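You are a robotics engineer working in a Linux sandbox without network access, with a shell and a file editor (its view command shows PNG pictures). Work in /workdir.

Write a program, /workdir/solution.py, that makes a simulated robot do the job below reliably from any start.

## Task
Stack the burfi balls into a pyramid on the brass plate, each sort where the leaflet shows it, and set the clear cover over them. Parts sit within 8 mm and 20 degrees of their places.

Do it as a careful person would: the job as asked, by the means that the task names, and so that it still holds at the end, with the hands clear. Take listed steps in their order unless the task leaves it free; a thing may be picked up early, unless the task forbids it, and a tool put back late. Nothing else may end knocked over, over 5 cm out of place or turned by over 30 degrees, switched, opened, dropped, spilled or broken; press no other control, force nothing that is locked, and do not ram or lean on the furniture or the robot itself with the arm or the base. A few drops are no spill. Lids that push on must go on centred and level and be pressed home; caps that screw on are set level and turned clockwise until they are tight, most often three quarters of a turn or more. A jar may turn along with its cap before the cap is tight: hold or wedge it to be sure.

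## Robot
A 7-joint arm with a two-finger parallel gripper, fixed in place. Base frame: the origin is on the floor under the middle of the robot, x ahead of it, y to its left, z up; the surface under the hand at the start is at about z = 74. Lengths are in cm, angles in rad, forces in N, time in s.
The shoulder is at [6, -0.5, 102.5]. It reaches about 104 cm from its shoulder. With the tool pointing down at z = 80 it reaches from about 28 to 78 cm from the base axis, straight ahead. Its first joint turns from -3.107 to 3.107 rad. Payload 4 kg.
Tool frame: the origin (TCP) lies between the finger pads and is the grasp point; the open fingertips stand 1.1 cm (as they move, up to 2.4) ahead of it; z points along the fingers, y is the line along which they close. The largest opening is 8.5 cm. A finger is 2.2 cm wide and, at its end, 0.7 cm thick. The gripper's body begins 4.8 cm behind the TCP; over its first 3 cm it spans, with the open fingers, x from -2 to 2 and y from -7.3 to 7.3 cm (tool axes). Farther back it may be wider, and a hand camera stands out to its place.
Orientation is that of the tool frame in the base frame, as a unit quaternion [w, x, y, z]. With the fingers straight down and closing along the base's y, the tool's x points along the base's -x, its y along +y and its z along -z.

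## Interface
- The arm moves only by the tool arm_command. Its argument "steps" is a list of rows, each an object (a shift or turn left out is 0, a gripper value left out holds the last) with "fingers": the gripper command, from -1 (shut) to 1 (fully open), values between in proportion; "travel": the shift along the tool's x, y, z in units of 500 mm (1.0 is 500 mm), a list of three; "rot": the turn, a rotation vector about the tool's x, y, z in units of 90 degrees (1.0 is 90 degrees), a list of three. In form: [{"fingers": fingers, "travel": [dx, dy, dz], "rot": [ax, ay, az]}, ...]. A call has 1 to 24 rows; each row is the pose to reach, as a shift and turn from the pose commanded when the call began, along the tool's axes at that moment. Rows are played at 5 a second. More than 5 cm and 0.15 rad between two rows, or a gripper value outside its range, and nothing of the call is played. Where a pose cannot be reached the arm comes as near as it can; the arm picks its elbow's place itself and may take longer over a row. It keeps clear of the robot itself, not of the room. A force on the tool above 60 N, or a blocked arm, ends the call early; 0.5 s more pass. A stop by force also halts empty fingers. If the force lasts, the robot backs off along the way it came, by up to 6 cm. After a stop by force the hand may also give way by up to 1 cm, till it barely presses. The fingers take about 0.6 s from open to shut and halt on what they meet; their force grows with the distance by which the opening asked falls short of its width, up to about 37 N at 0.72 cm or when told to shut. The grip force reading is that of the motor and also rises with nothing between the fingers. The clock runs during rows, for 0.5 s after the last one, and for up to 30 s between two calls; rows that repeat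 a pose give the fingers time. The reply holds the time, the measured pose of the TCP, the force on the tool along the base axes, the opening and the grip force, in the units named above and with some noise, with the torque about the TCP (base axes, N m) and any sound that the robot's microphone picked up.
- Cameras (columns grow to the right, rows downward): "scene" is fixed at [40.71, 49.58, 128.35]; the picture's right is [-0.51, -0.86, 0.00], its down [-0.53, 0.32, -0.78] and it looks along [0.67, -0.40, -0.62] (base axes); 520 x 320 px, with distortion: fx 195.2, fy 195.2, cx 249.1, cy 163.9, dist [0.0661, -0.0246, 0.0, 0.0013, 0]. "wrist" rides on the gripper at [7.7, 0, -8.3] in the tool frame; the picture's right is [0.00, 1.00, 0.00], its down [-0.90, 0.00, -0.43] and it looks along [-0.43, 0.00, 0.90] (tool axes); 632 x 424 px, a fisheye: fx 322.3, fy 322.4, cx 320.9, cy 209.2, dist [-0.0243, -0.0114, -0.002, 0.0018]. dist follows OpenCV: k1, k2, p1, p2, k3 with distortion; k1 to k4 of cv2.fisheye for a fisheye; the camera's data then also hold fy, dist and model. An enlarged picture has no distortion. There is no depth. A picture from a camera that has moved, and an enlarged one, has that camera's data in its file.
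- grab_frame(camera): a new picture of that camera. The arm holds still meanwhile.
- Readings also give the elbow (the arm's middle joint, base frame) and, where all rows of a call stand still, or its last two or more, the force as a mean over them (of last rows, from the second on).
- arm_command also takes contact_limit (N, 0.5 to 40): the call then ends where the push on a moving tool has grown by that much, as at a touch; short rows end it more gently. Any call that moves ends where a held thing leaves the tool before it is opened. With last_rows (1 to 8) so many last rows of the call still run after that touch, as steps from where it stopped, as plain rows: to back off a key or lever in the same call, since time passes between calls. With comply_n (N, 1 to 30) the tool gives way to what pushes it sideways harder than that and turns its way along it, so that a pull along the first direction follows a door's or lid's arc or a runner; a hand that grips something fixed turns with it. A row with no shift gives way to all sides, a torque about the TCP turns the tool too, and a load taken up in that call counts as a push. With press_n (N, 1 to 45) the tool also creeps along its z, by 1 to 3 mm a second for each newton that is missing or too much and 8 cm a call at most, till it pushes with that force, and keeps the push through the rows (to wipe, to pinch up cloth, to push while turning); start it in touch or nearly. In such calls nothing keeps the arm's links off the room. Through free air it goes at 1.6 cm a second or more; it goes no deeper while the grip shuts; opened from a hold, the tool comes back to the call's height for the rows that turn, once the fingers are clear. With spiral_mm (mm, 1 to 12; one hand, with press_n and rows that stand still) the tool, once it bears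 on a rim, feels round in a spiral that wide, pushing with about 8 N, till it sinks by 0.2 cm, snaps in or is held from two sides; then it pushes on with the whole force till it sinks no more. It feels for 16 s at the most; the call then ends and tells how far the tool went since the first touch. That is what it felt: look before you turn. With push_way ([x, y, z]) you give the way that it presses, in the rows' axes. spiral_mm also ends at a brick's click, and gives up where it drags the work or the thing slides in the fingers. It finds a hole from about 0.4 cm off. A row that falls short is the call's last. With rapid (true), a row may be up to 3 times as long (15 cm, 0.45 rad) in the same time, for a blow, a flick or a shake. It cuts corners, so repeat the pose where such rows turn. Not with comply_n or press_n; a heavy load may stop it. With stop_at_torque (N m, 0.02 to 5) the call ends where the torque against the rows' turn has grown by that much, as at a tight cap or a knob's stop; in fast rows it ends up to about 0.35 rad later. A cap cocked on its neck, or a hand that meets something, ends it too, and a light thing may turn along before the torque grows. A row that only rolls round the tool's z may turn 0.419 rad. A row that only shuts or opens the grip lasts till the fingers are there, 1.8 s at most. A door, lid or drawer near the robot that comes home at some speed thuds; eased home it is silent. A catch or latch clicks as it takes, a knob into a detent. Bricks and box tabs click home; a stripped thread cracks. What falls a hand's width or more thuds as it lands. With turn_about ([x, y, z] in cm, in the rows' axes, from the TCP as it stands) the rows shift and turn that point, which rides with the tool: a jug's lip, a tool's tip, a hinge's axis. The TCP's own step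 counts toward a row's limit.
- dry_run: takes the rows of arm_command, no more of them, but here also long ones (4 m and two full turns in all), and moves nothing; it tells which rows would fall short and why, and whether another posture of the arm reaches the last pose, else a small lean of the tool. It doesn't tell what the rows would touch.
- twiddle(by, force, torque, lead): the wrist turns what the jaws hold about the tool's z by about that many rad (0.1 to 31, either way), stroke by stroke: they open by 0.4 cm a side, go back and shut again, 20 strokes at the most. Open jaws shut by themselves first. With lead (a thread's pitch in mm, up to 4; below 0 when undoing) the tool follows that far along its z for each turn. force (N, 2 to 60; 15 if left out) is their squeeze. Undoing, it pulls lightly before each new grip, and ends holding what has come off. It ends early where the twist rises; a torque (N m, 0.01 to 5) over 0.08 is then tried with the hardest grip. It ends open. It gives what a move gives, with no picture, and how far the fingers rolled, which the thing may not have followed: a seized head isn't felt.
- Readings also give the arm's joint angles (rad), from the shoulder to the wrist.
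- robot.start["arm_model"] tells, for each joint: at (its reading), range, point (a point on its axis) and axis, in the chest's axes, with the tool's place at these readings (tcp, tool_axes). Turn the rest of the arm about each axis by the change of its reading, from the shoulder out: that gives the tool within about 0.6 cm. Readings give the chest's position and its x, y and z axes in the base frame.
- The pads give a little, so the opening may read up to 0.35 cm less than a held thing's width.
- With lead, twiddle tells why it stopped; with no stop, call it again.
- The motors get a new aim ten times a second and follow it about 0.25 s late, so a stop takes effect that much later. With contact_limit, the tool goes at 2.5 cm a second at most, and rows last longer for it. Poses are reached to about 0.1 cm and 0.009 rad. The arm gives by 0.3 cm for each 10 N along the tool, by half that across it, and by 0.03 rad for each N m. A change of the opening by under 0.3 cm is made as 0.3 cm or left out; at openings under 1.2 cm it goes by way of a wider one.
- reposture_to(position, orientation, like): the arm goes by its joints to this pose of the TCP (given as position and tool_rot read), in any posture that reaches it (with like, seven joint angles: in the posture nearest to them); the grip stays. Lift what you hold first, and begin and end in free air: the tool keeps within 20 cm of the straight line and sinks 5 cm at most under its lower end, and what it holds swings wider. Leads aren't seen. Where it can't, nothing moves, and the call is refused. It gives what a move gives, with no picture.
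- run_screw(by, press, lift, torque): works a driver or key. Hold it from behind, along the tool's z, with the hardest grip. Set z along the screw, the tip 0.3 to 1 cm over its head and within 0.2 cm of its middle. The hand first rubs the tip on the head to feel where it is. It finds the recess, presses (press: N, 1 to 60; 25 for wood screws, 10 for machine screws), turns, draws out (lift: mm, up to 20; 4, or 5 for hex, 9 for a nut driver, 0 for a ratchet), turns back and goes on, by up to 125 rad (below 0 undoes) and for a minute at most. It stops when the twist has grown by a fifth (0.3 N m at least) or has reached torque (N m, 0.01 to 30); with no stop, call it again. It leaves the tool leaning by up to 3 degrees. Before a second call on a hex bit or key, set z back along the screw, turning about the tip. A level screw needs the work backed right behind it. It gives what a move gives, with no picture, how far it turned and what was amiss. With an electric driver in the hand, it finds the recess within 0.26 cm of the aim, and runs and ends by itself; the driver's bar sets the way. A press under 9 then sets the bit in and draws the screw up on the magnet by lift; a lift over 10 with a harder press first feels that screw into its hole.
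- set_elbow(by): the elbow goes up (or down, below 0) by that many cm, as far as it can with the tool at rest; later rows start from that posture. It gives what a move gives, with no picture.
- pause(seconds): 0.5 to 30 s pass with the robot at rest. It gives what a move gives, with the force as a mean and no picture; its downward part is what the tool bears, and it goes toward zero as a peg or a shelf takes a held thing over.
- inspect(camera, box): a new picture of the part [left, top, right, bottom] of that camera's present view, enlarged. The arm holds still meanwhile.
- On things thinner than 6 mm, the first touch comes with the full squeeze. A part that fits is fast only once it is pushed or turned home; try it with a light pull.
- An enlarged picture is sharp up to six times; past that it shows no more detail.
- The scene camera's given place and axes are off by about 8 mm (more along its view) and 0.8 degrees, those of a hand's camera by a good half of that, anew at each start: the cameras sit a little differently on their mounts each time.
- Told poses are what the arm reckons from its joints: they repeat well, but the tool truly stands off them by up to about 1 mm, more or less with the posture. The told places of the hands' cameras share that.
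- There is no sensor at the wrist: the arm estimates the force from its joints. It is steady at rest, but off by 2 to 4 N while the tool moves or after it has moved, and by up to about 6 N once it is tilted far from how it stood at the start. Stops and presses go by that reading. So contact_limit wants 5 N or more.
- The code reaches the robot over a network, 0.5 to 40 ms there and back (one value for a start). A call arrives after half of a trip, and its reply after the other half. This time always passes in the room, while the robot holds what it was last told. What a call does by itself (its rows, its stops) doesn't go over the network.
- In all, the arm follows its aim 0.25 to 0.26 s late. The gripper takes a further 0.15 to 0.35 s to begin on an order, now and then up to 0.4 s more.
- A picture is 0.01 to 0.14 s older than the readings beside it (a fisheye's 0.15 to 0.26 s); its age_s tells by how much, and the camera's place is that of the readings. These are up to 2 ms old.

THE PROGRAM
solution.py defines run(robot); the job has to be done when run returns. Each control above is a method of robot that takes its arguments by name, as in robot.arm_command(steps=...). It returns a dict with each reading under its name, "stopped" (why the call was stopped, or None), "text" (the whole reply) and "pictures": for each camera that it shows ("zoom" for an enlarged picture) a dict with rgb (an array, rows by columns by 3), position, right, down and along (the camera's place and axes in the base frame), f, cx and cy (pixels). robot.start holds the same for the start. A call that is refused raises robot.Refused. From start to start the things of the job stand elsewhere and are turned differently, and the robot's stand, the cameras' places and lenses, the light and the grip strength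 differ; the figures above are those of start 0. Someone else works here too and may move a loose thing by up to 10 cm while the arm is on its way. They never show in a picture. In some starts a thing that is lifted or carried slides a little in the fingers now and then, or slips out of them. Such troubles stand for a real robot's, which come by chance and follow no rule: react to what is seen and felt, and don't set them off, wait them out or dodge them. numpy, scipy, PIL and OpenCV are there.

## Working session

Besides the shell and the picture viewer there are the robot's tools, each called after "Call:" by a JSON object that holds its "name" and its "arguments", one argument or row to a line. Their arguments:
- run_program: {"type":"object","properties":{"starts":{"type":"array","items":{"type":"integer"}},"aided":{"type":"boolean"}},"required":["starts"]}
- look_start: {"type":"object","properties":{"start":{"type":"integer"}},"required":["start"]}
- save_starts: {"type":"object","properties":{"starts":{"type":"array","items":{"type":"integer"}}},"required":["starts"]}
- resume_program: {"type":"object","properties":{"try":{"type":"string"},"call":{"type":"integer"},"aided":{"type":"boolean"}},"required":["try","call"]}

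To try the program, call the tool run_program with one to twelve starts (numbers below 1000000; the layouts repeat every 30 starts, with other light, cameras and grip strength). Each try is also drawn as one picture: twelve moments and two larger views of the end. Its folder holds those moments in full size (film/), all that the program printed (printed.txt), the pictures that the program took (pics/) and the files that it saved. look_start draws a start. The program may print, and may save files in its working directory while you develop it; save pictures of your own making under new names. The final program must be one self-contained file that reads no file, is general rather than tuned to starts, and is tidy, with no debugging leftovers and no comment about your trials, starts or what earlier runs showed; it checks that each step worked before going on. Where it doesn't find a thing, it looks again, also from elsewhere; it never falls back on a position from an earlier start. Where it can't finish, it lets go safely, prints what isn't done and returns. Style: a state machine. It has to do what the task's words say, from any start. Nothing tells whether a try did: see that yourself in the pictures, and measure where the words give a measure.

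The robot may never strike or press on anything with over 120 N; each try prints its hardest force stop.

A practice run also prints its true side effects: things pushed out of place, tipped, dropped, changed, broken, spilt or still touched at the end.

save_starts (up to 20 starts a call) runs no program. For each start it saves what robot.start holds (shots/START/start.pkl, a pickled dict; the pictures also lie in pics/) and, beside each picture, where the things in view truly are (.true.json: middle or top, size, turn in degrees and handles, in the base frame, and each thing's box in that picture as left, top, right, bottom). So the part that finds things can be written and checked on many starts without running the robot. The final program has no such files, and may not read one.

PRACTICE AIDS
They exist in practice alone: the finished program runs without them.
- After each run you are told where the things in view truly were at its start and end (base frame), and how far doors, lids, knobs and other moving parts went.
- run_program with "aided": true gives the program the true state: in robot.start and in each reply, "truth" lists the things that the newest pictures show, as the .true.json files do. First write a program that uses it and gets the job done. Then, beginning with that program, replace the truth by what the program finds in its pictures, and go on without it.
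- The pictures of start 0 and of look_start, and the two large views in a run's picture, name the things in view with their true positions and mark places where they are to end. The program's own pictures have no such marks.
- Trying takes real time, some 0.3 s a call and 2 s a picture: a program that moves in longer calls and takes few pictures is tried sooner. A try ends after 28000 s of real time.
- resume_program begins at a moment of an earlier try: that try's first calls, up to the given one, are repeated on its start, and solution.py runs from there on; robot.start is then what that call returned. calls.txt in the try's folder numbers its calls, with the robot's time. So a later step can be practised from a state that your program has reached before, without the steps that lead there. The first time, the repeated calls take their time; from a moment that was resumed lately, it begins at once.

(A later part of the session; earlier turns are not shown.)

View /workdir/w/a.png

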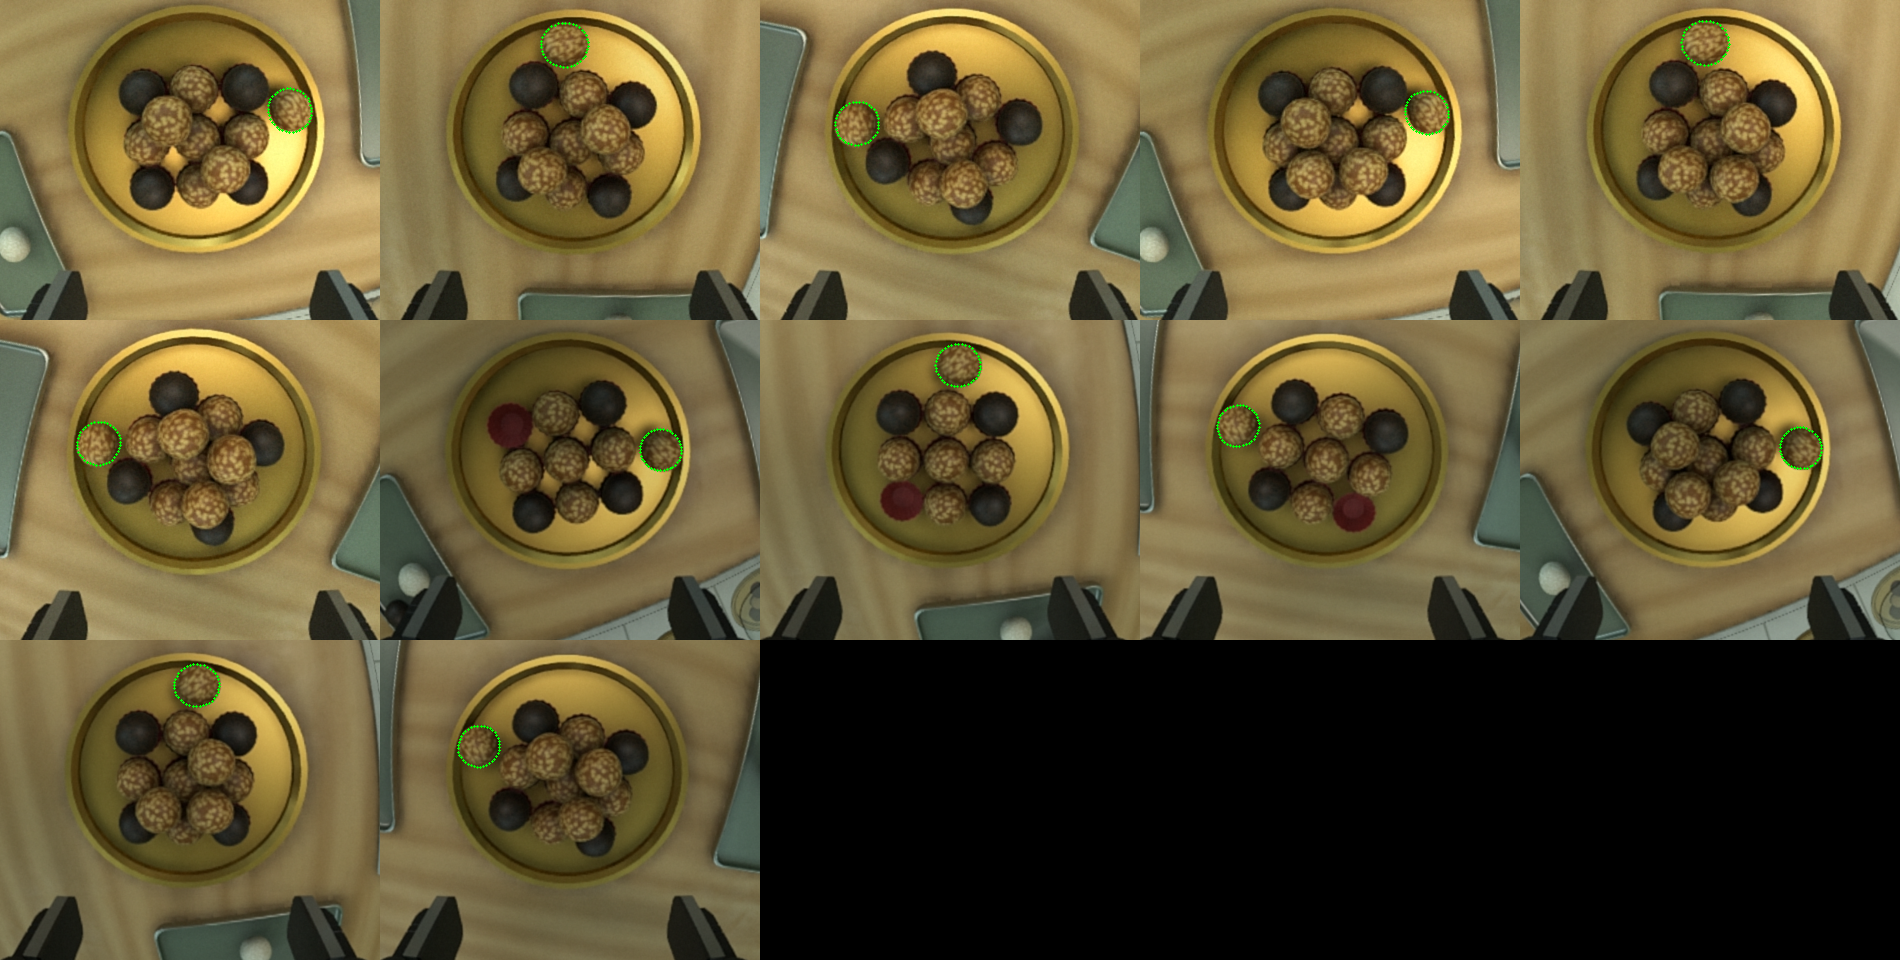

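```bash
cd /workdir && wc w/sol.py && sed -n 1,420p w/sol.py
```

```text
 1108  5751 49149 w/sol.py
"""Stacks the burfi balls into a pyramid on the brass plate and sets the clear cover over them.

Things are found in the hand camera's pictures by fitting their known outlines to the edges
there. Lengths are in cm and angles in rad, in the base frame unless noted otherwise.
"""

from collections import namedtuple
from itertools import product

import cv2
import numpy as np
from scipy.ndimage import gaussian_filter1d, maximum_filter, uniform_filter1d
from scipy.optimize import least_squares
from scipy.spatial.transform import Rotation

UP = np.array([0.0, 0.0, 1.0])
TABLE = 74.0
BALL = 1.6  # radius
REST = TABLE + 2.0  # centre of a ball in a cup or on a tray
PITCH = 3.59  # from cup to cup
RISE = np.sqrt(4 * BALL**2 - PITCH**2 / 2)  # from layer to layer

# Circles of the things as (radius, height over the thing's underside).
CUP = (1.75, 1.4)
RIM = ((9.78, 1.6), (9.2, 1.6), (8.7, 1.15), (8.72, 0.4))
DOME = (8.55, 2.5)  # the sphere that follows the cover's flank
HOOP = (8.3, 0.5)
KNOB = ((1.17, 12.0), (1.13, 10.1))
PLATE_FLOOR = 0.4

# The leaflet's pyramid in the order of its steps: sort, place in cup pitches, layer.
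Slot = namedtuple("Slot", "sort cell layer")
SLOTS = (
    [Slot("peanut", cell, 0) for cell in [(0, 0), (1, 0), (-1, 0), (0, 1), (0, -1)]]
    + [Slot("sesame", cell, 0) for cell in [(1, 1), (1, -1), (-1, 1), (-1, -1)]]
    + [Slot("peanut", cell, 1) for cell in [(0.5, 0.5), (-0.5, -0.5), (0.5, -0.5), (-0.5, 0.5)]]
    + [Slot("coconut", (0, 0), 2)]
)
Ball = namedtuple("Ball", "sort place")


# ------------------------------------------------------------------------------- geometry


def norm(v):
    return np.linalg.norm(v, axis=-1)


def unit(v):
    return v / norm(v)[..., None]


def heading(angle):
    return np.array([np.cos(angle), np.sin(angle), 0.0])


def at_height(place, z):
    return np.array([place[0], place[1], z])


def grid(centre, span, step):
    """Places on a level square round the centre."""
    line = np.arange(-span, span + 1e-6, step)
    return centre + np.stack(np.broadcast_arrays(line[:, None], line, 0.0), -1)


def tip(gap):
    """How far the fingertips stand ahead of the TCP at this opening."""
    return np.sqrt(5.75**2 - (gap / 2 - 0.55) ** 2) - 3.3


class Plate(namedtuple("Plate", "base yaw")):
    """The plate: the middle of its underside and the turn of its rows of cups."""

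    def under(self, slot):
        along, across = PITCH * np.array(slot.cell)
        return self.base + along * heading(self.yaw) + across * heading(self.yaw + np.pi / 2)

    def place(self, slot):
        return at_height(self.under(slot), REST + RISE * slot.layer)


class Ring(namedtuple("Ring", "centre axes radius")):
    """A circle in space, or a batch of them; axes holds two unit vectors in its plane."""

    @classmethod
    def level(cls, base, shape):
        return cls(base + shape[1] * UP, np.eye(3)[:2], shape[0])

    @classmethod
    def outline(cls, eye, centre, radius=BALL):
        """Where a sphere's surface turns away from the eye."""
        sight = centre - eye
        share = (radius / norm(sight)) ** 2
        u = unit(np.cross(sight, [1.0, 0.0, 0.0]))
        axes = np.stack([u, np.cross(unit(sight), u)], -2)
        return cls(centre - sight * share[..., None], axes, radius * np.sqrt(1 - share))

    def points(self, count, offsets):
        """Points on count spokes, at these distances outside the circle."""
        angle = np.linspace(0, 2 * np.pi, count, endpoint=False)
        spokes = np.c_[np.cos(angle), np.sin(angle)] @ self.axes
        reach = np.add.outer(self.radius, offsets)[..., None, :, None]
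        return self.centre[..., None, None, :] + spokes[..., None, :] * reach

    def miss(self, eye, rays):
        """How far outside the circle these rays pass."""
        normal = np.cross(*self.axes)
        hits = eye + rays * ((self.centre - eye) @ normal / (rays @ normal))[:, None]
        return norm(hits - self.centre) - self.radius


# --------------------------------------------------------------------------------- seeing


class View:
    """A picture of the hand camera, with its colours relative to those of the table.

    The mount is the camera's place and rotation vector in the tool frame.
    """

    GAMMA = 0.7
    CONTRAST = np.array([[0.33, 0.33, 0.33], [2.0, -2.0, 0.0], [0.0, 1.0, -1.0]], np.float32).T

    def __init__(self, picture, tcp, tool, gap, mount, table_colour):
        self.lens, self.tcp, self.tool = picture, tcp, tool
        self.remount(mount)
        rgb = cv2.GaussianBlur(picture["rgb"].astype(np.float32), (0, 0), 0.8)
        tones = (rgb / table_colour) ** self.GAMMA
        self.image = np.dstack([tones, self._unhidden(rgb.shape, gap)]).astype(np.float32)

    def remount(self, mount):
        self.eye = self.tcp + self.tool @ mount[:3]
        self.axes = self.tool @ Rotation.from_rotvec(mount[3:]).as_matrix()

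    def _unhidden(self, shape, gap):
        """The pixels that show neither the hand nor the lens's black border."""
        rays = self.rays(np.dstack(np.mgrid[: shape[0] : 2, : shape[1] : 2][::-1]) + 0.5)
        hidden = rays @ self.axes[:, 2] < np.cos(1.0)
        eye, rays = (self.eye - self.tcp) @ self.tool, rays @ self.tool
        for x in (1.3, 0.0, -1.3):
            hits = eye + rays * (x - eye[0]) / np.minimum(rays[..., :1], -1e-3)
            out, back = abs(hits[..., 1]) - gap / 2, tip(gap) - hits[..., 2]
            width = np.interp(back, [0, 3, 3.5, 7], [1.1, 1.5, 2.8, 6])
            hidden |= (back > -0.25) & (out > -0.15) & (out < width) | (hits[..., 2] < -4.8)
        return cv2.resize(np.float32(~hidden), (shape[1], shape[0]))

    def _bend(self, angle):
        return np.polyval([*self.lens["dist"][::-1], 1], angle**2)

    def project(self, points):
        local = (points - self.eye) @ self.axes
        off = np.hypot(local[..., :1], local[..., 1:2]) + 1e-9
        angle = np.minimum(np.arctan2(off, local[..., 2:]), 1.3)
        flat = local[..., :2] * (angle * self._bend(angle) / off)
        return flat * [self.lens["f"], self.lens["fy"]] + [self.lens["cx"], self.lens["cy"]]

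    def rays(self, pixels):
        flat = (pixels - [self.lens["cx"], self.lens["cy"]]) / [self.lens["f"], self.lens["fy"]]
        angle = off = norm(flat)[..., None] + 1e-9
        for _ in range(4):
            angle = off / self._bend(angle)
        return np.concatenate([flat / off * np.sin(angle), np.cos(angle)], -1) @ self.axes.T

    def sample(self, points, blockers=()):
        """The colours at these points and whether they are seen; blockers are balls in front."""
        pixels = self.project(points).astype(np.float32).reshape(-1, 2)
        block = np.resize(pixels, (len(pixels) // 1024 + 1, 1024, 2))
        values = cv2.remap(self.image, block, None, cv2.INTER_LINEAR).reshape(-1, 4)
        values = values[: len(pixels)].reshape(points.shape[:-1] + (4,))
        seen = values[..., 3] > 0.99
        for centre in blockers:
            seen &= norm(np.cross(unit(points - self.eye), centre - self.eye)) > BALL + 0.1
        return values[..., :3], seen

    def support(self, ring, count=24, step=0.2):
        """From 0 to 1: how much of an edge runs along the ring."""
        colour, seen = self.sample(ring.points(count, [-step, step]))
        seen = seen.all(-1)
        jump = (colour[..., 1, :] - colour[..., 0, :]) @ self.CONTRAST * seen[..., None]
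        jump = norm(uniform_filter1d(jump, 3, axis=-2, mode="wrap"))
        return (jump / (jump + 0.15) * seen).sum(-1) / np.maximum(seen.sum(-1), 0.6 * count)

    def trace(self, ring, reach, blockers=()):
        """The pixel of the sharpest edge near the ring on each spoke that can be seen."""
        points = ring.points(int(48 + 12 * ring.radius), np.linspace(-reach, reach, 25))
        colour, seen = self.sample(points, blockers)
        seen = seen.all(1)
        colour = gaussian_filter1d(colour * seen[:, None, None], 1.5, axis=0, mode="wrap")
        slope = norm(np.gradient(colour[seen] @ self.CONTRAST, axis=1))
        weight = (slope / (slope.max(1, keepdims=True) + 1e-9)) ** 16 + 1e-9
        peak = slope.argmax(1)[:, None]
        weight *= abs(np.arange(25) - peak) < 3
        return self.project((points[seen] * weight[..., None]).sum(1) / weight.sum(1)[:, None])


def fit(views, rings_of, start, leeway, reaches, blockers=()):
    """Adjusts parameters until rings_of(view, parameters) lie on edges of the pictures.

    Each parameter is expected within about its leeway of the start.
    """
    start = best = np.array(start, float)
    for reach in reaches:
        edges = [[view.trace(ring, reach, blockers) for ring in rings_of(view, best)] for view in views]

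        def misses(x):
            miss = np.concatenate(
                [
                    ring.miss(view.eye, view.rays(pixels))
                    for view, traces in zip(views, edges)
                    for ring, pixels in zip(rings_of(view, x), traces)
                ]
            )
            return np.r_[miss / np.hypot(miss, reach / 3), (x - start) / leeway]

        best = least_squares(misses, best, x_scale=leeway, max_nfev=12, ftol=1e-4).x
    return best


def agreement(view, ring, reach=0.4, blockers=()):
    """The share of the ring that lies on an edge; 0 if too little of it can be seen."""
    miss = ring.miss(view.eye, view.rays(view.trace(ring, reach, blockers)))
    return np.mean(abs(miss) < 0.3 * reach) if len(miss) >= 16 else 0.0


def scan(score_of, places):
    """The scores of a grid's places, taken a few rows at a time to spare memory."""
    return np.concatenate([score_of(rows) for rows in np.array_split(places, len(places) // 8 + 1)])


def best_places(places, score, count):
    """The places of the highest peaks of a score on a grid."""
    peaks = (score == maximum_filter(score, 7)) & (score > 0)
    return places[peaks][np.argsort(-score[peaks])[:count]]


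Tint = namedtuple("Tint", "light red yellow mottle darkest")


def tint(view, ring, blockers=()):
    """The colour inside a ring against the table's, on a log scale; NaN where it is hidden."""
    inward = ring.radius * (np.sqrt(np.linspace(0.03, 0.6, 8)) - 1)
    colour, seen = view.sample(ring.points(24, inward), blockers)
    if seen.mean() < 0.3:
        return Tint(*[np.nan] * 5)
    red, green, blue = np.log(colour[seen].T + 0.02) / View.GAMMA
    light = np.median(green)
    return Tint(light, np.median(red) - light, light - np.median(blue), np.std(red - green), np.percentile(red, 10))


# ------------------------------------------------------------------------------ the plate

RIM_SEEN = 0.42  # share of the rim's circles that has to lie on edges


def rim_rings(base):
    return [Ring.level(base, shape) for shape in RIM]


def cup_rings(plate):
    return [Ring.level(plate.under(slot), CUP) for slot in SLOTS if slot.layer == 0]


def rim_seen(view, plate):
    return np.mean([agreement(view, ring, 0.2) for ring in rim_rings(plate.base)])


def seek_plate(view, near, span):
    """The rough pose of what looks most like the plate within span of the given one."""
    places = grid(near.base, span, 0.4)
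    rim = scan(lambda rows: sum(view.support(ring, 48) for ring in rim_rings(rows)[::3]), places)
    places = grid(places.reshape(-1, 3)[rim.argmax()], 0.75, 0.15)
    yaws = near.yaw + np.radians(np.arange(-45, 45, 3))
    cups = np.array([sum(map(view.support, cup_rings(Plate(places, yaw)))) for yaw in yaws])
    turn, row, column = np.unravel_index(cups.argmax(), cups.shape)
    return Plate(places[row, column], yaws[turn])


def fit_plate(view, plate):
    def rings(_, x):
        return rim_rings(at_height(x, TABLE)) + cup_rings(Plate(at_height(x, TABLE), x[2]))

    x = fit([view], rings, [*plate.base[:2], plate.yaw], (1, 1, 0.2), (0.4, 0.25, 0.2))
    return Plate(at_height(x, TABLE), x[2])


def track_plate(view, plate):
    """The plate, where it was or wherever it has been moved to; None if it isn't seen."""
    x = fit([view], lambda _, x: rim_rings(at_height(x, TABLE)), plate.base[:2], (1, 1), (0.25, 0.2))
    same = Plate(at_height(x, TABLE), plate.yaw)
    if norm(same.base - plate.base) < 0.25 and rim_seen(view, same) > RIM_SEEN:
        return same
    moved = fit_plate(view, seek_plate(view, plate, 14))
    return moved if rim_seen(view, moved) > RIM_SEEN else None


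def calibrate(views, plate, told):
    """The plate's pose and the camera's mount that make views of the empty plate agree."""

    def cups(view, x):
        view.remount(x[3:])
        return cup_rings(Plate(at_height(x, TABLE), x[2]))

    def cups_and_rim(view, x):
        return cups(view, x) + rim_rings(at_height(x, TABLE))

    leeway = np.r_[2, 2, 0.3, [0.5] * 3, [0.005] * 3]
    x = fit(views, cups, np.r_[plate.base[:2], plate.yaw, told], leeway, (1, 0.8, 0.6, 0.4))
    x = fit(views, cups_and_rim, np.r_[x[:6], told[3:]], leeway / 2, (0.3, 0.2))
    for view in views:
        view.remount(x[3:])
    return Plate(at_height(x, TABLE), x[2]), x[3:]


# ------------------------------------------------------------------------------ the balls

LEVEL = (1, 1, 0.01)  # leeway of a place whose height is known
FREE = (1, 1, 1)


def sort_at(view, place, blockers=()):
    """The sort of ball whose colour fills the outline at this place, or None."""
    t = tint(view, Ring.outline(view.eye, place), blockers)
    if t.light < -0.7 and -0.25 < t.red < 0.12 and t.yellow < 0.05 and t.mottle < 0.15:
        return "sesame"
    if t.light > -0.4 and -0.3 < t.red < -0.08 and t.yellow < -0.15 and t.mottle < 0.06:
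        return "coconut"
    if t.darkest > -1.0 and 0.03 < t.red < 0.3 and 0.03 < t.yellow < 0.28 and 0.014 < t.mottle < 0.11:
        return "peanut"
    return None


def ball_seen(view, place, blockers=()):
    return agreement(view, Ring.outline(view.eye, place), 0.4, blockers)


def fit_ball(views, start, leeway, blockers=()):
    return fit(views, lambda view, x: [Ring.outline(view.eye, x)], start, leeway, (0.3, 0.2), blockers)


def seek_ball(view, near, span):
    """The place at the height of near whose outline fits the picture best."""
    places = grid(near, span, 0.1).reshape(-1, 3)
    score = view.support(Ring.outline(view.eye, places), 36, 0.12)
    return fit_ball([view], places[score.argmax()], LEVEL)


def along_sight(view, place, heights):
    """The places at these heights that the view can't tell from the given one."""
    share = (heights - view.eye[2]) / (place[2] - view.eye[2])
    return view.eye + np.multiply.outer(share, place - view.eye)


def overlooks(view, place):
    """Whether the view would show all of a ball at this place, from above."""
    seen = view.sample(Ring.outline(view.eye, place).points(12, [0.4]))[1]
    return seen.mean() > 0.8 and unit(view.eye - place)[2] > 0.55


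def find_balls(views, heights):
    """The balls near these heights that at least two views show."""
    sightings = []
    for view, height in product(views, heights):
        places = grid(at_height(view.eye, height), view.eye[2] - height, 0.4)
        score = scan(lambda rows: view.support(Ring.outline(view.eye, rows), 16, 0.3), places)
        for place in best_places(places, score * (score > 0.42), 50):
            if sort_at(view, place):
                place = seek_ball(view, place, 0.3)
                sightings.append((ball_seen(view, place), view, place))
    found = []
    for share, view, place in sorted(sightings, key=lambda sighting: -sighting[0]):
        sort, sight = sort_at(view, place), unit(place - view.eye)
        known = any(norm(np.cross(sight, ball.place - view.eye)) < BALL for ball in found)
        if share < 0.5 or known or not sort:
            continue
        places = along_sight(view, place, np.arange(REST - 1, heights[-1] + 1.5, 0.1))
        witnesses = [v for v in views if overlooks(v, place)]
        score = sum(v.support(Ring.outline(v.eye, places), 36, 0.15) for v in witnesses)
        place = places[np.argmax(score)]
        agreeing = [v for v in witnesses if sort_at(v, place) == sort]
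        if len(agreeing) > 1:
            place = fit_ball(agreeing, place, FREE)
            clear = np.median([ball_seen(v, place) for v in witnesses]) > 0.55
            if clear and REST - 0.8 < place[2] < heights[-1] + 0.7:
                found.append(Ball(sort, place))
    return found


def supports(slot):
    """The slots whose balls bear this one's."""
    return [s for s in SLOTS if s.layer == slot.layer - 1 and norm(np.subtract(s.cell, slot.cell)) < 1]


def stands_out(view, place):
    """Whether the outline at this place is brighter inside than outside, as a ball on others is."""
    colour, seen = view.sample(Ring.outline(view.eye, place).points(32, [-0.4, 0.2]))
    inside, outside = np.log(colour[..., 0].T + 0.02) / View.GAMMA
    return np.sum((inside - outside) * seen.all(1)) > 0.2 * seen.all(1).sum()


def slot_filled(view, slot, place, blockers):
    """Whether the view shows the slot's sort of ball seated at its place."""
    seated = fit_ball([view], place, LEVEL, blockers)
    in_place = norm(seated - place) < 0.5 and (slot.layer == 0 or stands_out(view, seated))
    return in_place and sort_at(view, place, blockers) == slot.sort


def read_stack(views, plate, stacked):
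    """The slots that are rightly filled, of those that the stacked balls could bear."""
    filled = set()
    for slot in reversed(SLOTS):
        if any(slot in supports(upper) for upper in filled):
            filled.add(slot)
        elif stacked.issuperset(supports(slot)):
            place = plate.place(slot)
            blockers = [plate.place(upper) for upper in filled if upper.layer > slot.layer]
            witnesses = [view for view in views if view.sample(place, blockers)[1]]
            votes = [slot_filled(view, slot, place, blockers) for view in witnesses]
            if np.mean(votes or [slot in stacked]) >= 0.5:
                filled.add(slot)
```

```bash
cd /workdir && sed -n 420,900p w/sol.py
```

```text
                filled.add(slot)
    return filled


def measure_hold(view, hold):
    """Where the held ball is in the tool frame, after any slide along the fingers."""
    holds = hold + np.outer(np.arange(-0.2, 0.8, 0.05), UP)
    score = view.support(Ring.outline(view.eye, view.tcp + holds @ view.tool.T), 36, 0.12)

    def rings(view, x):
        return [Ring.outline(view.eye, view.tcp + view.tool @ x)]

    return fit([view], rings, holds[score.argmax()], (0.01, 0.01, 1), (0.25, 0.2))


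# ------------------------------------------------------------------------------ the cover


def knob_rings(base):
    return [Ring.level(base, shape) for shape in KNOB]


def knob_seen(view, base):
    """Whether the knob's top is outlined, and coloured like brass or washed out by its glare."""
    top = knob_rings(base)[0]
    colour = tint(view, top)
    return view.support(top) > 0.45 and (colour.yellow > 0.2 or colour.light > 0.15)


def dome_seen(view, base):
    return view.support(Ring.outline(view.eye, base + DOME[1] * UP, DOME[0]), 36, 0.3)


def locate_cover(views, near, span):
    """The middle of the cover's underside, told by its knob; None if that isn't within span."""
    heights = np.arange(-0.3, span + 0.5, 0.25) if len(views) > 1 else [0.0]
    places = grid(near, span, 0.15)[..., None, :] + np.outer(heights, UP)
    score = scan(lambda rows: sum(v.support(ring, 24, 0.12) for v in views for ring in knob_rings(rows)), places)
    start, leeway = places.reshape(-1, 3)[score.argmax()], FREE if len(views) > 1 else LEVEL
    base = fit(views, lambda _, x: knob_rings(x), start, leeway, (0.25, 0.15))
    return base if all(knob_seen(view, base) and dome_seen(view, base) > 0.35 for view in views) else None


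def find_cover(views, plate):
    """The middle of the cover's underside, wherever it stands beside the plate; or None."""
    sightings = []
    for view in views:
        places = grid(at_height(view.eye, TABLE), view.eye[2] - TABLE, 0.4)
        colour, seen = view.sample(places + KNOB[0][1] * UP)
        places = places[seen & (colour[..., 1] > 1.18 * colour[..., 2]) & (norm(places - plate.base) > 15)]
        if len(places):
            score = dome_seen(view, places) * view.support(knob_rings(places)[0], 12, 0.25)
            base = locate_cover([view], places[score.argmax()], 0.6)
            if base is not None and dome_seen(view, base) > 0.45:
                sightings.append((dome_seen(view, base), base))
    return max(sightings, key=lambda sighting: sighting[0])[1] if sightings else None


def crowned(views, plate, cover):
    """Whether the top ball is seen in its place through the cover; all others bear it."""
    place, knob = plate.place(SLOTS[-1]), [cover + np.mean(KNOB, 0)[1] * UP]
    seated = fit_ball(views, place, FREE, knob)
    shares = [ball_seen(view, seated, knob) for view in views]
    return norm(seated - place) < 0.7 and np.median(shares) > 0.45


# -------------------------------------------------------------------------------- the arm

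OPEN = 8.5
NARROW = 1.5  # the opening at which the fingers hide least of the table
TURNS = np.radians(np.arange(-15, 166, 3))  # of the camera's side away from the arm's bearing
TRAVEL = TABLE + 17  # height of the TCP at which the empty hand clears the cover's knob


class Setback(Exception):
    """A step did not work out."""


class Pose(namedtuple("Pose", "place yaw lean")):
    """The TCP with the fingers down and the camera toward yaw, then leaned by a level vector."""

    @property
    def axes(self):
        upright = np.array([heading(self.yaw), heading(self.yaw - np.pi / 2), -UP]).T
        return Rotation.from_rotvec(np.cross(self.lean, UP)).as_matrix() @ upright

    def shifted(self, by):
        return self._replace(place=self.place + by)

    def raised_to(self, z):
        return self._replace(place=at_height(self.place, z))

    def backed(self, by):
        return self.shifted(-by * self.axes[:, 2])


class Arm:
    """Moves the hand and takes pictures with its camera."""

    HAND_LENGTH = 31.0
    WRIST_REACH = 72.0

    def __init__(self, robot):
        self.robot, self.reading = robot, robot.start
        self.gap, self.yaw = OPEN, np.pi
        first_joint = robot.start["arm_model"]["point"][0]
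        self.shoulder = robot.start["chest position"] + at_height(first_joint, 0.0)
        picture, pose = robot.start["pictures"]["wrist"], self.pose
        camera = pose.axes.T @ np.array([picture["right"], picture["down"], picture["along"]]).T
        offset = (picture["position"] - pose.place) @ pose.axes
        self.told_mount = self.mount = np.r_[offset, Rotation.from_matrix(camera).as_rotvec()]
        self.table_colour = None

    @property
    def pose(self):
        axes = Rotation.from_quat(np.roll(self.reading["tool_rot"], -1)).as_matrix()
        lean = at_height(axes[:, 2], 0.0) / np.sinc(np.arccos(min(1.0, -axes[2, 2])) / np.pi)
        side = Rotation.from_rotvec(np.cross(UP, lean)).apply(axes[:, 0])
        turn = (np.arctan2(side[1], side[0]) - self.yaw + np.pi) % (2 * np.pi) - np.pi
        return Pose(np.array(self.reading["position"], float), self.yaw + turn, lean)

    @property
    def width(self):
        return self.reading["grip_width"]

    def bearing(self, place):
        return np.arctan2(place[1] - self.shoulder[1], place[0] - self.shoulder[0])

    def facing(self, place, turn, headroom=0.0):
        """The pose at this place, leaned outward just enough to reach it and rise from it."""
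        way, leans = place + headroom * UP - self.shoulder, np.linspace(0, 0.9, 91)
        out = norm(way[:2]) - self.HAND_LENGTH * np.sin(leans)
        reached = np.hypot(out, way[2] + self.HAND_LENGTH * np.cos(leans)) < self.WRIST_REACH
        lean = leans[reached.argmax()] if reached.any() else leans[-1]
        return Pose(place, self.bearing(place) + turn, lean * heading(self.bearing(place)))

    def unfold(self, pose):
        """Takes the posture in which the last joint's angle is the hand's turn."""
        bearing = self.bearing(pose.place)
        self.reading = self.robot.reposture_to(
            position=pose.place.tolist(),
            orientation=np.roll(Rotation.from_matrix(pose.axes).as_quat(), 1).tolist(),
            like=[bearing, 0.3, 0.0, 1.5, 0.0, 1.3, pose.yaw - bearing],
        )
        self.yaw = pose.yaw

    def _play(self, goals, speed, rest, **options):
        """Goes through the goals in straight legs that start and end gently."""
        corners = [np.r_[pose.place, pose.yaw, pose.lean] for pose in (self.pose, *goals)]
        path = []
        for start, end in zip(corners, corners[1:]):
            leg = end - start
            rows = max(norm(leg[:3]) / (speed / 5), (abs(leg[3]) + norm(leg[4:])) / 0.125, 0.1)
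            pace = np.ones(int(np.ceil(rows)))
            pace = np.r_[0.4, pace, 0.4] if rows > 1.5 else pace
            path += [start + leg * share for share in np.cumsum(pace) / pace.sum()]
        path = [Pose(x[:3], x[3], x[4:]) for x in path + path[-1:] * rest]
        origin = self.pose
        for first in range(0, len(path), 24):
            poses, axes = path[first : first + 24], origin.axes
            steps = [
                {
                    "fingers": 2 * self.gap / OPEN - 1,
                    "travel": ((pose.place - origin.place) @ axes / 50).tolist(),
                    "rot": (Rotation.from_matrix(axes.T @ pose.axes).as_rotvec() / (np.pi / 2)).tolist(),
                }
                for pose in poses
            ]
            self.reading = self.robot.arm_command(steps=steps, **options)
            origin, self.yaw = poses[-1], poses[-1].yaw
            if self.reading["stopped"]:
                break

    def move(self, *goals, gap=None, speed=18.0, rest=2):
        self.gap = self.gap if gap is None else gap
        self._play(goals, speed, rest)
        if self.reading["stopped"]:
            raise Setback(self.reading["stopped"])
        if norm(self.pose.place - goals[-1].place) > 1.5:
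            raise Setback("a pose is out of reach")

    def travel(self, goal, gap=None, height=TRAVEL, speed=18.0):
        """Goes to the goal, crossing over at no less than this height."""
        ends = [self.pose, goal]
        corners = [pose.raised_to(height) for pose in ends if pose.place[2] < height - 0.5]
        self.move(*corners, goal, gap=gap, speed=speed)

    def feel(self, goal):
        """Creeps toward the goal until it touches something; returns the way that is left."""
        self._play([goal], 2.5, 2, contact_limit=6)
        return norm(self.pose.place - goal.place)

    def grip(self, gap):
        self.gap = gap
        self.reading = self.robot.arm_command(steps=[{"fingers": 2 * gap / OPEN - 1}] * 3)

    def look(self):
        picture = self.robot.grab_frame(camera="wrist")["pictures"]["wrist"]
        if self.table_colour is None:
            rows, columns = np.array(picture["rgb"].shape[:2]) // 6
            middle = picture["rgb"][: 4 * rows, columns:-columns]
            self.table_colour = np.median(middle.reshape(-1, 3), axis=0)
        pose = self.pose
        return View(picture, pose.place, pose.axes, self.width, self.mount, self.table_colour)

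    def look_from(self, pose, gap=OPEN):
        self.travel(pose, gap)
        return self.look()


# ------------------------------------------------------------------------ room for the hand

APPROACH, SQUEEZE, RELEASE = 4.3, 2.6, 3.9  # openings of the fingers for a ball
DEPTH = 0.65  # of a held ball's centre behind the fingertips
Grasp = namedtuple("Grasp", "cost pose hold")


def box(xs, ys, zs):
    """Points of the tool frame, on both fingers' sides."""
    points = np.array(list(product(xs, ys, zs)))
    return np.vstack([points, points * [1, -1, 1]])


def fingertips(*gaps):
    across = [gap / 2 + depth for gap in gaps for depth in (0, 0.25, 0.5, 0.75)]
    return box(np.linspace(-1.1, 1.1, 9), across, tip(2 * BALL) - np.array([0, 0.3, 0.6, 1, 1.5]))


HAND = np.vstack(
    [
        box([-1.3, 1.3], [2, 3.2], [2.3, 1, 0]),
        box([-2, 2], [2, 3.5, 5], [-1.5, -3]),
        box([-2, 0, 2], np.arange(0, 7.4, 1.2), [-4.8]),
        box(np.arange(3, 10.6, 1.5), [0, 1.5, 3], [-6.5]),
    ]
)


class Scene:
    """What is known of the things on the table."""

    def __init__(self):
        self.plate = None
        self.stacked = set()
        self.loose = []
        self.cover = None

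    def on_plate(self, place):
        return norm((place - self.plate.base)[..., :2]) < RIM[0][0]

    def balls_round(self, place):
        places = [ball.place for ball in self.loose] + [self.plate.place(slot) for slot in self.stacked]
        return [other for other in places if 1.5 < norm(other - place) < 7]

    def height_under(self, points, balls, floor):
        """The height of the plate, its cups and these balls under the points."""
        way = points - self.plate.base
        out = norm(way[:, :2])
        rows = np.maximum(*(abs(way @ heading(self.plate.yaw + turn)) for turn in (0, np.pi / 2)))
        height = np.select(
            [rows < PITCH + CUP[0] + 0.2, out < RIM[2][0] - 0.2, out < RIM[0][0] + 0.2],
            [TABLE + CUP[1], TABLE + PLATE_FLOOR, TABLE + RIM[0][1]],
            floor,
        )
        for ball in balls:
            cap = (BALL + 0.05) ** 2 - norm((points - ball)[:, :2]) ** 2
            height = np.where(cap > 0, np.maximum(height, ball[2] + np.sqrt(abs(cap))), height)
        return height

    def depth_in_cover(self, points):
        """How far the points reach into the room that is kept clear round the cover."""
        if self.cover is None:
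            return 0.0
        dome = norm(points - self.cover - DOME[1] * UP) - DOME[0]
        knob = norm(points - self.cover - KNOB[0][1] * UP) - KNOB[0][0]
        return max(0.0, 1.0 - min(dome.min(), knob.min()))

    def best_grasp(self, upright, hold, tips, dislike):
        """The turn of the hand with most room round a ball at upright.place.

        The hand is lifted as far as the fingertips need; dislike(yaw) adds to the cost.
        """
        place, options = upright.place, []
        balls = self.balls_round(place)
        beside = [ball for ball in balls if ball[2] > place[2] - 1]
        for turn in TURNS:
            pose = upright._replace(yaw=upright.yaw + turn)
            axes = pose.axes
            pose = pose.shifted(-axes @ hold)
            points = pose.place + tips @ axes.T
            lift = max(0.0, 0.1 + np.max(self.height_under(points, balls, place[2] - 0.9) - points[:, 2]))
            side = min([norm((points - ball)[:, :2]).min() - BALL for ball in beside], default=1.0)
            crowding = 2 * max(0.0, 0.45 - side) + 3 * self.depth_in_cover(pose.place + HAND @ axes.T)
            options.append(Grasp(lift + crowding + dislike(pose.yaw), pose.shifted(lift * UP), hold))
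        return min(options, key=lambda grasp: grasp.cost)


# -------------------------------------------------------------------------------- the job

KNOB_WIDTH = (2.0, 2.7)
BALL_WIDTH = (2.85, 3.5)
COVER_LIFT = 9.5  # carries the cover's hoop over the top ball
MAX_SETBACKS = 8  # in a row, without a step gained

Load = namedtuple("Load", "widths taken_at")


class Job:
    """The state machine: each state is a method that returns the next one."""

    def __init__(self, robot):
        self.robot, self.arm, self.scene = robot, Arm(robot), Scene()
        self.calibrated = self.covered = self.uncovering = False
        self.surveys = self.setbacks = self.most_stacked = 0
        self.ball = self.slot = self.parking = self.hold = self.grasp = self.load = self.cover_spot = None
        self.vacated, self.failures = [], []

    def run(self):
        state = self.unfold
        while state:
            try:
                state = state()
            except (Setback, self.robot.Refused) as setback:
                print(f"{state.__name__}: {setback}")
                self.setbacks += 1
                state = self.recover if self.setbacks < MAX_SETBACKS else self.give_up

    # Looking round

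    def lookouts(self):
        """Poses on two arcs that overlook the table; they differ from survey to survey."""
        shift = (self.surveys + 1) % 3 - 1
        bearings = np.linspace(-0.75, 0.95, 9) + 0.07 * shift
        near = [50 * heading(bearing) + 26 * UP for bearing in bearings]
        far = [63 * heading(bearing - 0.05) + 31 * UP for bearing in bearings[::-1]]
        foot = at_height(self.arm.shoulder, TABLE)
        return [self.arm.facing(foot + way, 1.5 + 0.4 * shift) for way in near + far]

    def over_plate(self, turn, height=17.0, ahead=3.0):
        """A pose from which the camera looks down on the plate."""
        base = self.scene.plate.base
        place = base - ahead * heading(self.arm.bearing(base) + turn)
        return self.arm.facing(at_height(place, TABLE + height), turn)

    def follow_plate(self, view):
        """Updates the plate's pose; returns how far it has been moved."""
        before, self.scene.plate = self.scene.plate, track_plate(view, self.scene.plate)
        if self.scene.plate is None:
            self.scene.plate = before
            raise Setback("the plate isn't where it was")
        return norm(self.scene.plate.base - before.base)

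    def unfold(self):
        self.arm.unfold(self.lookouts()[4].raised_to(self.arm.pose.place[2] + 1))
        return self.find_plate

    def find_plate(self):
        last = self.scene.plate or Plate(self.arm.pose.place, 0.0)
        for pose in sorted(self.lookouts(), key=lambda pose: norm((pose.place - last.base)[:2])):
            view = self.arm.look_from(pose, NARROW)
            plate = seek_plate(view, Plate(at_height(pose.place, TABLE), last.yaw), 26)
            if self.calibrated:
                plate = fit_plate(view, plate)
                found = rim_seen(view, plate) > RIM_SEEN
            else:
                found = sum(tint(view, cup).red > 0.35 for cup in cup_rings(plate)) > 6
            if found:
                self.scene.plate = plate
                return self.survey if self.calibrated else self.calibrate
        self.surveys += 1
        raise Setback("no plate in sight")

    def calibrate(self):
        """Looks at the empty plate from several sides to learn how the camera really sits."""
        views = []
        for station in [(1.5, 24, -5), (2.8, 20, 5), (2.8, 11, 0), (1.3, 11, 0), (-0.2, 11, 0)]:
            self.arm.move(self.over_plate(*station), gap=OPEN)
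            views.append(self.arm.look())
        plate, mount = calibrate(views, seek_plate(views[0], self.scene.plate, 4), self.arm.told_mount)
        if min(rim_seen(view, plate) for view in views) < RIM_SEEN:
            raise Setback("the views of the plate don't agree")
        self.scene.plate, self.arm.mount, self.calibrated = plate, mount, True
        return self.survey

    def survey(self):
        """Finds the balls and the cover beside the plate."""
        scene = self.scene
        views = [self.arm.look_from(pose, NARROW) for pose in self.lookouts()]
        self.surveys += 1
        scene.loose = [ball for ball in find_balls(views, [REST]) if not scene.on_plate(ball.place)]
        scene.cover = find_cover(views, scene.plate)
        may_be_covered = scene.cover is None and self.cover_spot is not None
        return self.check_cover if may_be_covered else self.review

    def review(self):
        """Reads the stack from three sides and finds the balls that lie astray on the plate."""
        scene, views = self.scene, []
        for turn in (2.8, 1.5, 0.2):
            views.append(self.arm.look_from(self.over_plate(turn, ahead=2.0)))
            if self.follow_plate(views[-1]) > 0.3:
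                return self.review
        scene.stacked = read_stack(views, scene.plate, scene.stacked)
        seats = [scene.plate.place(slot) for slot in scene.stacked]
        scene.loose += [
            ball
            for ball in find_balls(views, [REST, REST + RISE])
            if scene.on_plate(ball.place) and all(norm(ball.place - seat) > 2.5 for seat in seats)
        ]
        return self.choose

    # Stacking

    def tries_at(self, place):
        """The hand's yaws with which a pick near this place has failed."""
        return [pose.yaw for pose in self.failures if norm((pose.place - place)[:2]) < 2]

    def choose(self):
        """Picks the next ball; any that lie astray on the plate are cleared away first."""
        scene = self.scene
        self.slot = next((slot for slot in SLOTS if slot not in scene.stacked), None)
        strays = [ball for ball in scene.loose if scene.on_plate(ball.place)]
        if self.slot is None:
            self.uncovering = False
            return self.aim_cover
        if self.vacated and strays and [ball.sort for ball in strays] != [self.slot.sort]:
            self.ball, self.slot = max(strays, key=lambda ball: ball.place[2]), None
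            self.parking = max(self.vacated, key=lambda spot: min(norm(b.place - spot) for b in scene.loose))
            return self.aim
        fitting = [ball for ball in strays or scene.loose if ball.sort == self.slot.sort]
        if not fitting:
            raise Setback(f"no {self.slot.sort} ball in sight")
        fitting.sort(key=lambda ball: norm(ball.place - scene.plate.base))
        self.ball = min(fitting, key=lambda ball: len(self.tries_at(ball.place)))
        return self.aim

    def plan_pick(self, hold):
        """Keeps the camera's side toward the robot, away from the leaflet, unless that failed."""
        place = self.ball.place
        tried = self.tries_at(place)

        def dislike(yaw):
            return 0.1 * abs(yaw - np.pi) + 0.3 * sum(np.exp(-(((yaw - old) / 0.5) ** 2)) for old in tried)

        return self.scene.best_grasp(self.arm.facing(place, 0.0, 9.0), hold, fingertips(APPROACH), dislike)

    def plan_release(self, hold):
        place = self.scene.plate.place(self.slot) if self.slot else self.parking
        upright = self.arm.facing(place + 0.15 * UP, 0.0, 9.0)
        easiest = upright.yaw + 2.1
        return self.scene.best_grasp(upright, hold, fingertips(2 * BALL, RELEASE), lambda yaw: 0.05 * abs(yaw - easiest))

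    def aim(self):
        """Measures the chosen ball from two sides, the second being the way in."""
        arm, guess = self.arm, self.ball.place
        holds = [np.array([x, 0.0, tip(2 * BALL) - DEPTH]) for x in (0.0, -0.45, 0.45)]
        self.hold = min(holds, key=lambda h: 2 * self.plan_pick(h).cost + self.plan_release(h).cost + 0.6 * abs(h[0]))
        self.grasp = self.plan_pick(self.hold).pose
        self.failures.append(self.grasp)
        swing = -1.0 if self.grasp.yaw - arm.bearing(guess) > 1.3 else 1.0
        views = [arm.look_from(self.grasp.raised_to(TRAVEL)._replace(yaw=self.grasp.yaw + swing))]
        arm.move(self.grasp.shifted(8 * UP), gap=APPROACH)
        views.append(arm.look())
        place = fit_ball(views, seek_ball(views[1], guess, 0.8), FREE)
        if min(ball_seen(view, place) for view in views) < 0.45 or sort_at(views[1], place) != self.ball.sort:
            raise Setback(f"the {self.ball.sort} ball isn't where it was")
        place = at_height(place, REST) if abs(place[2] - REST) < 0.25 else place
        self.scene.loose = [ball for ball in self.scene.loose if ball is not self.ball]
        self.ball = Ball(self.ball.sort, place)
        self.grasp = self.grasp.shifted(place - guess)
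        return self.pick

    def pick(self):
        arm, place = self.arm, self.ball.place
        arm.move(self.grasp.shifted(3 * UP), speed=12.0, rest=0)
        if arm.feel(self.grasp) > 0.35:
            raise Setback("something is in the fingers' way")
        view = arm.look()
        now = seek_ball(view, place, 0.6)
        if ball_seen(view, now) < 0.45 or norm(now - place) > 0.4:
            raise Setback("the ball isn't between the fingers")
        self.hold = (now - view.tcp) @ view.tool * [1, 0, 1]
```

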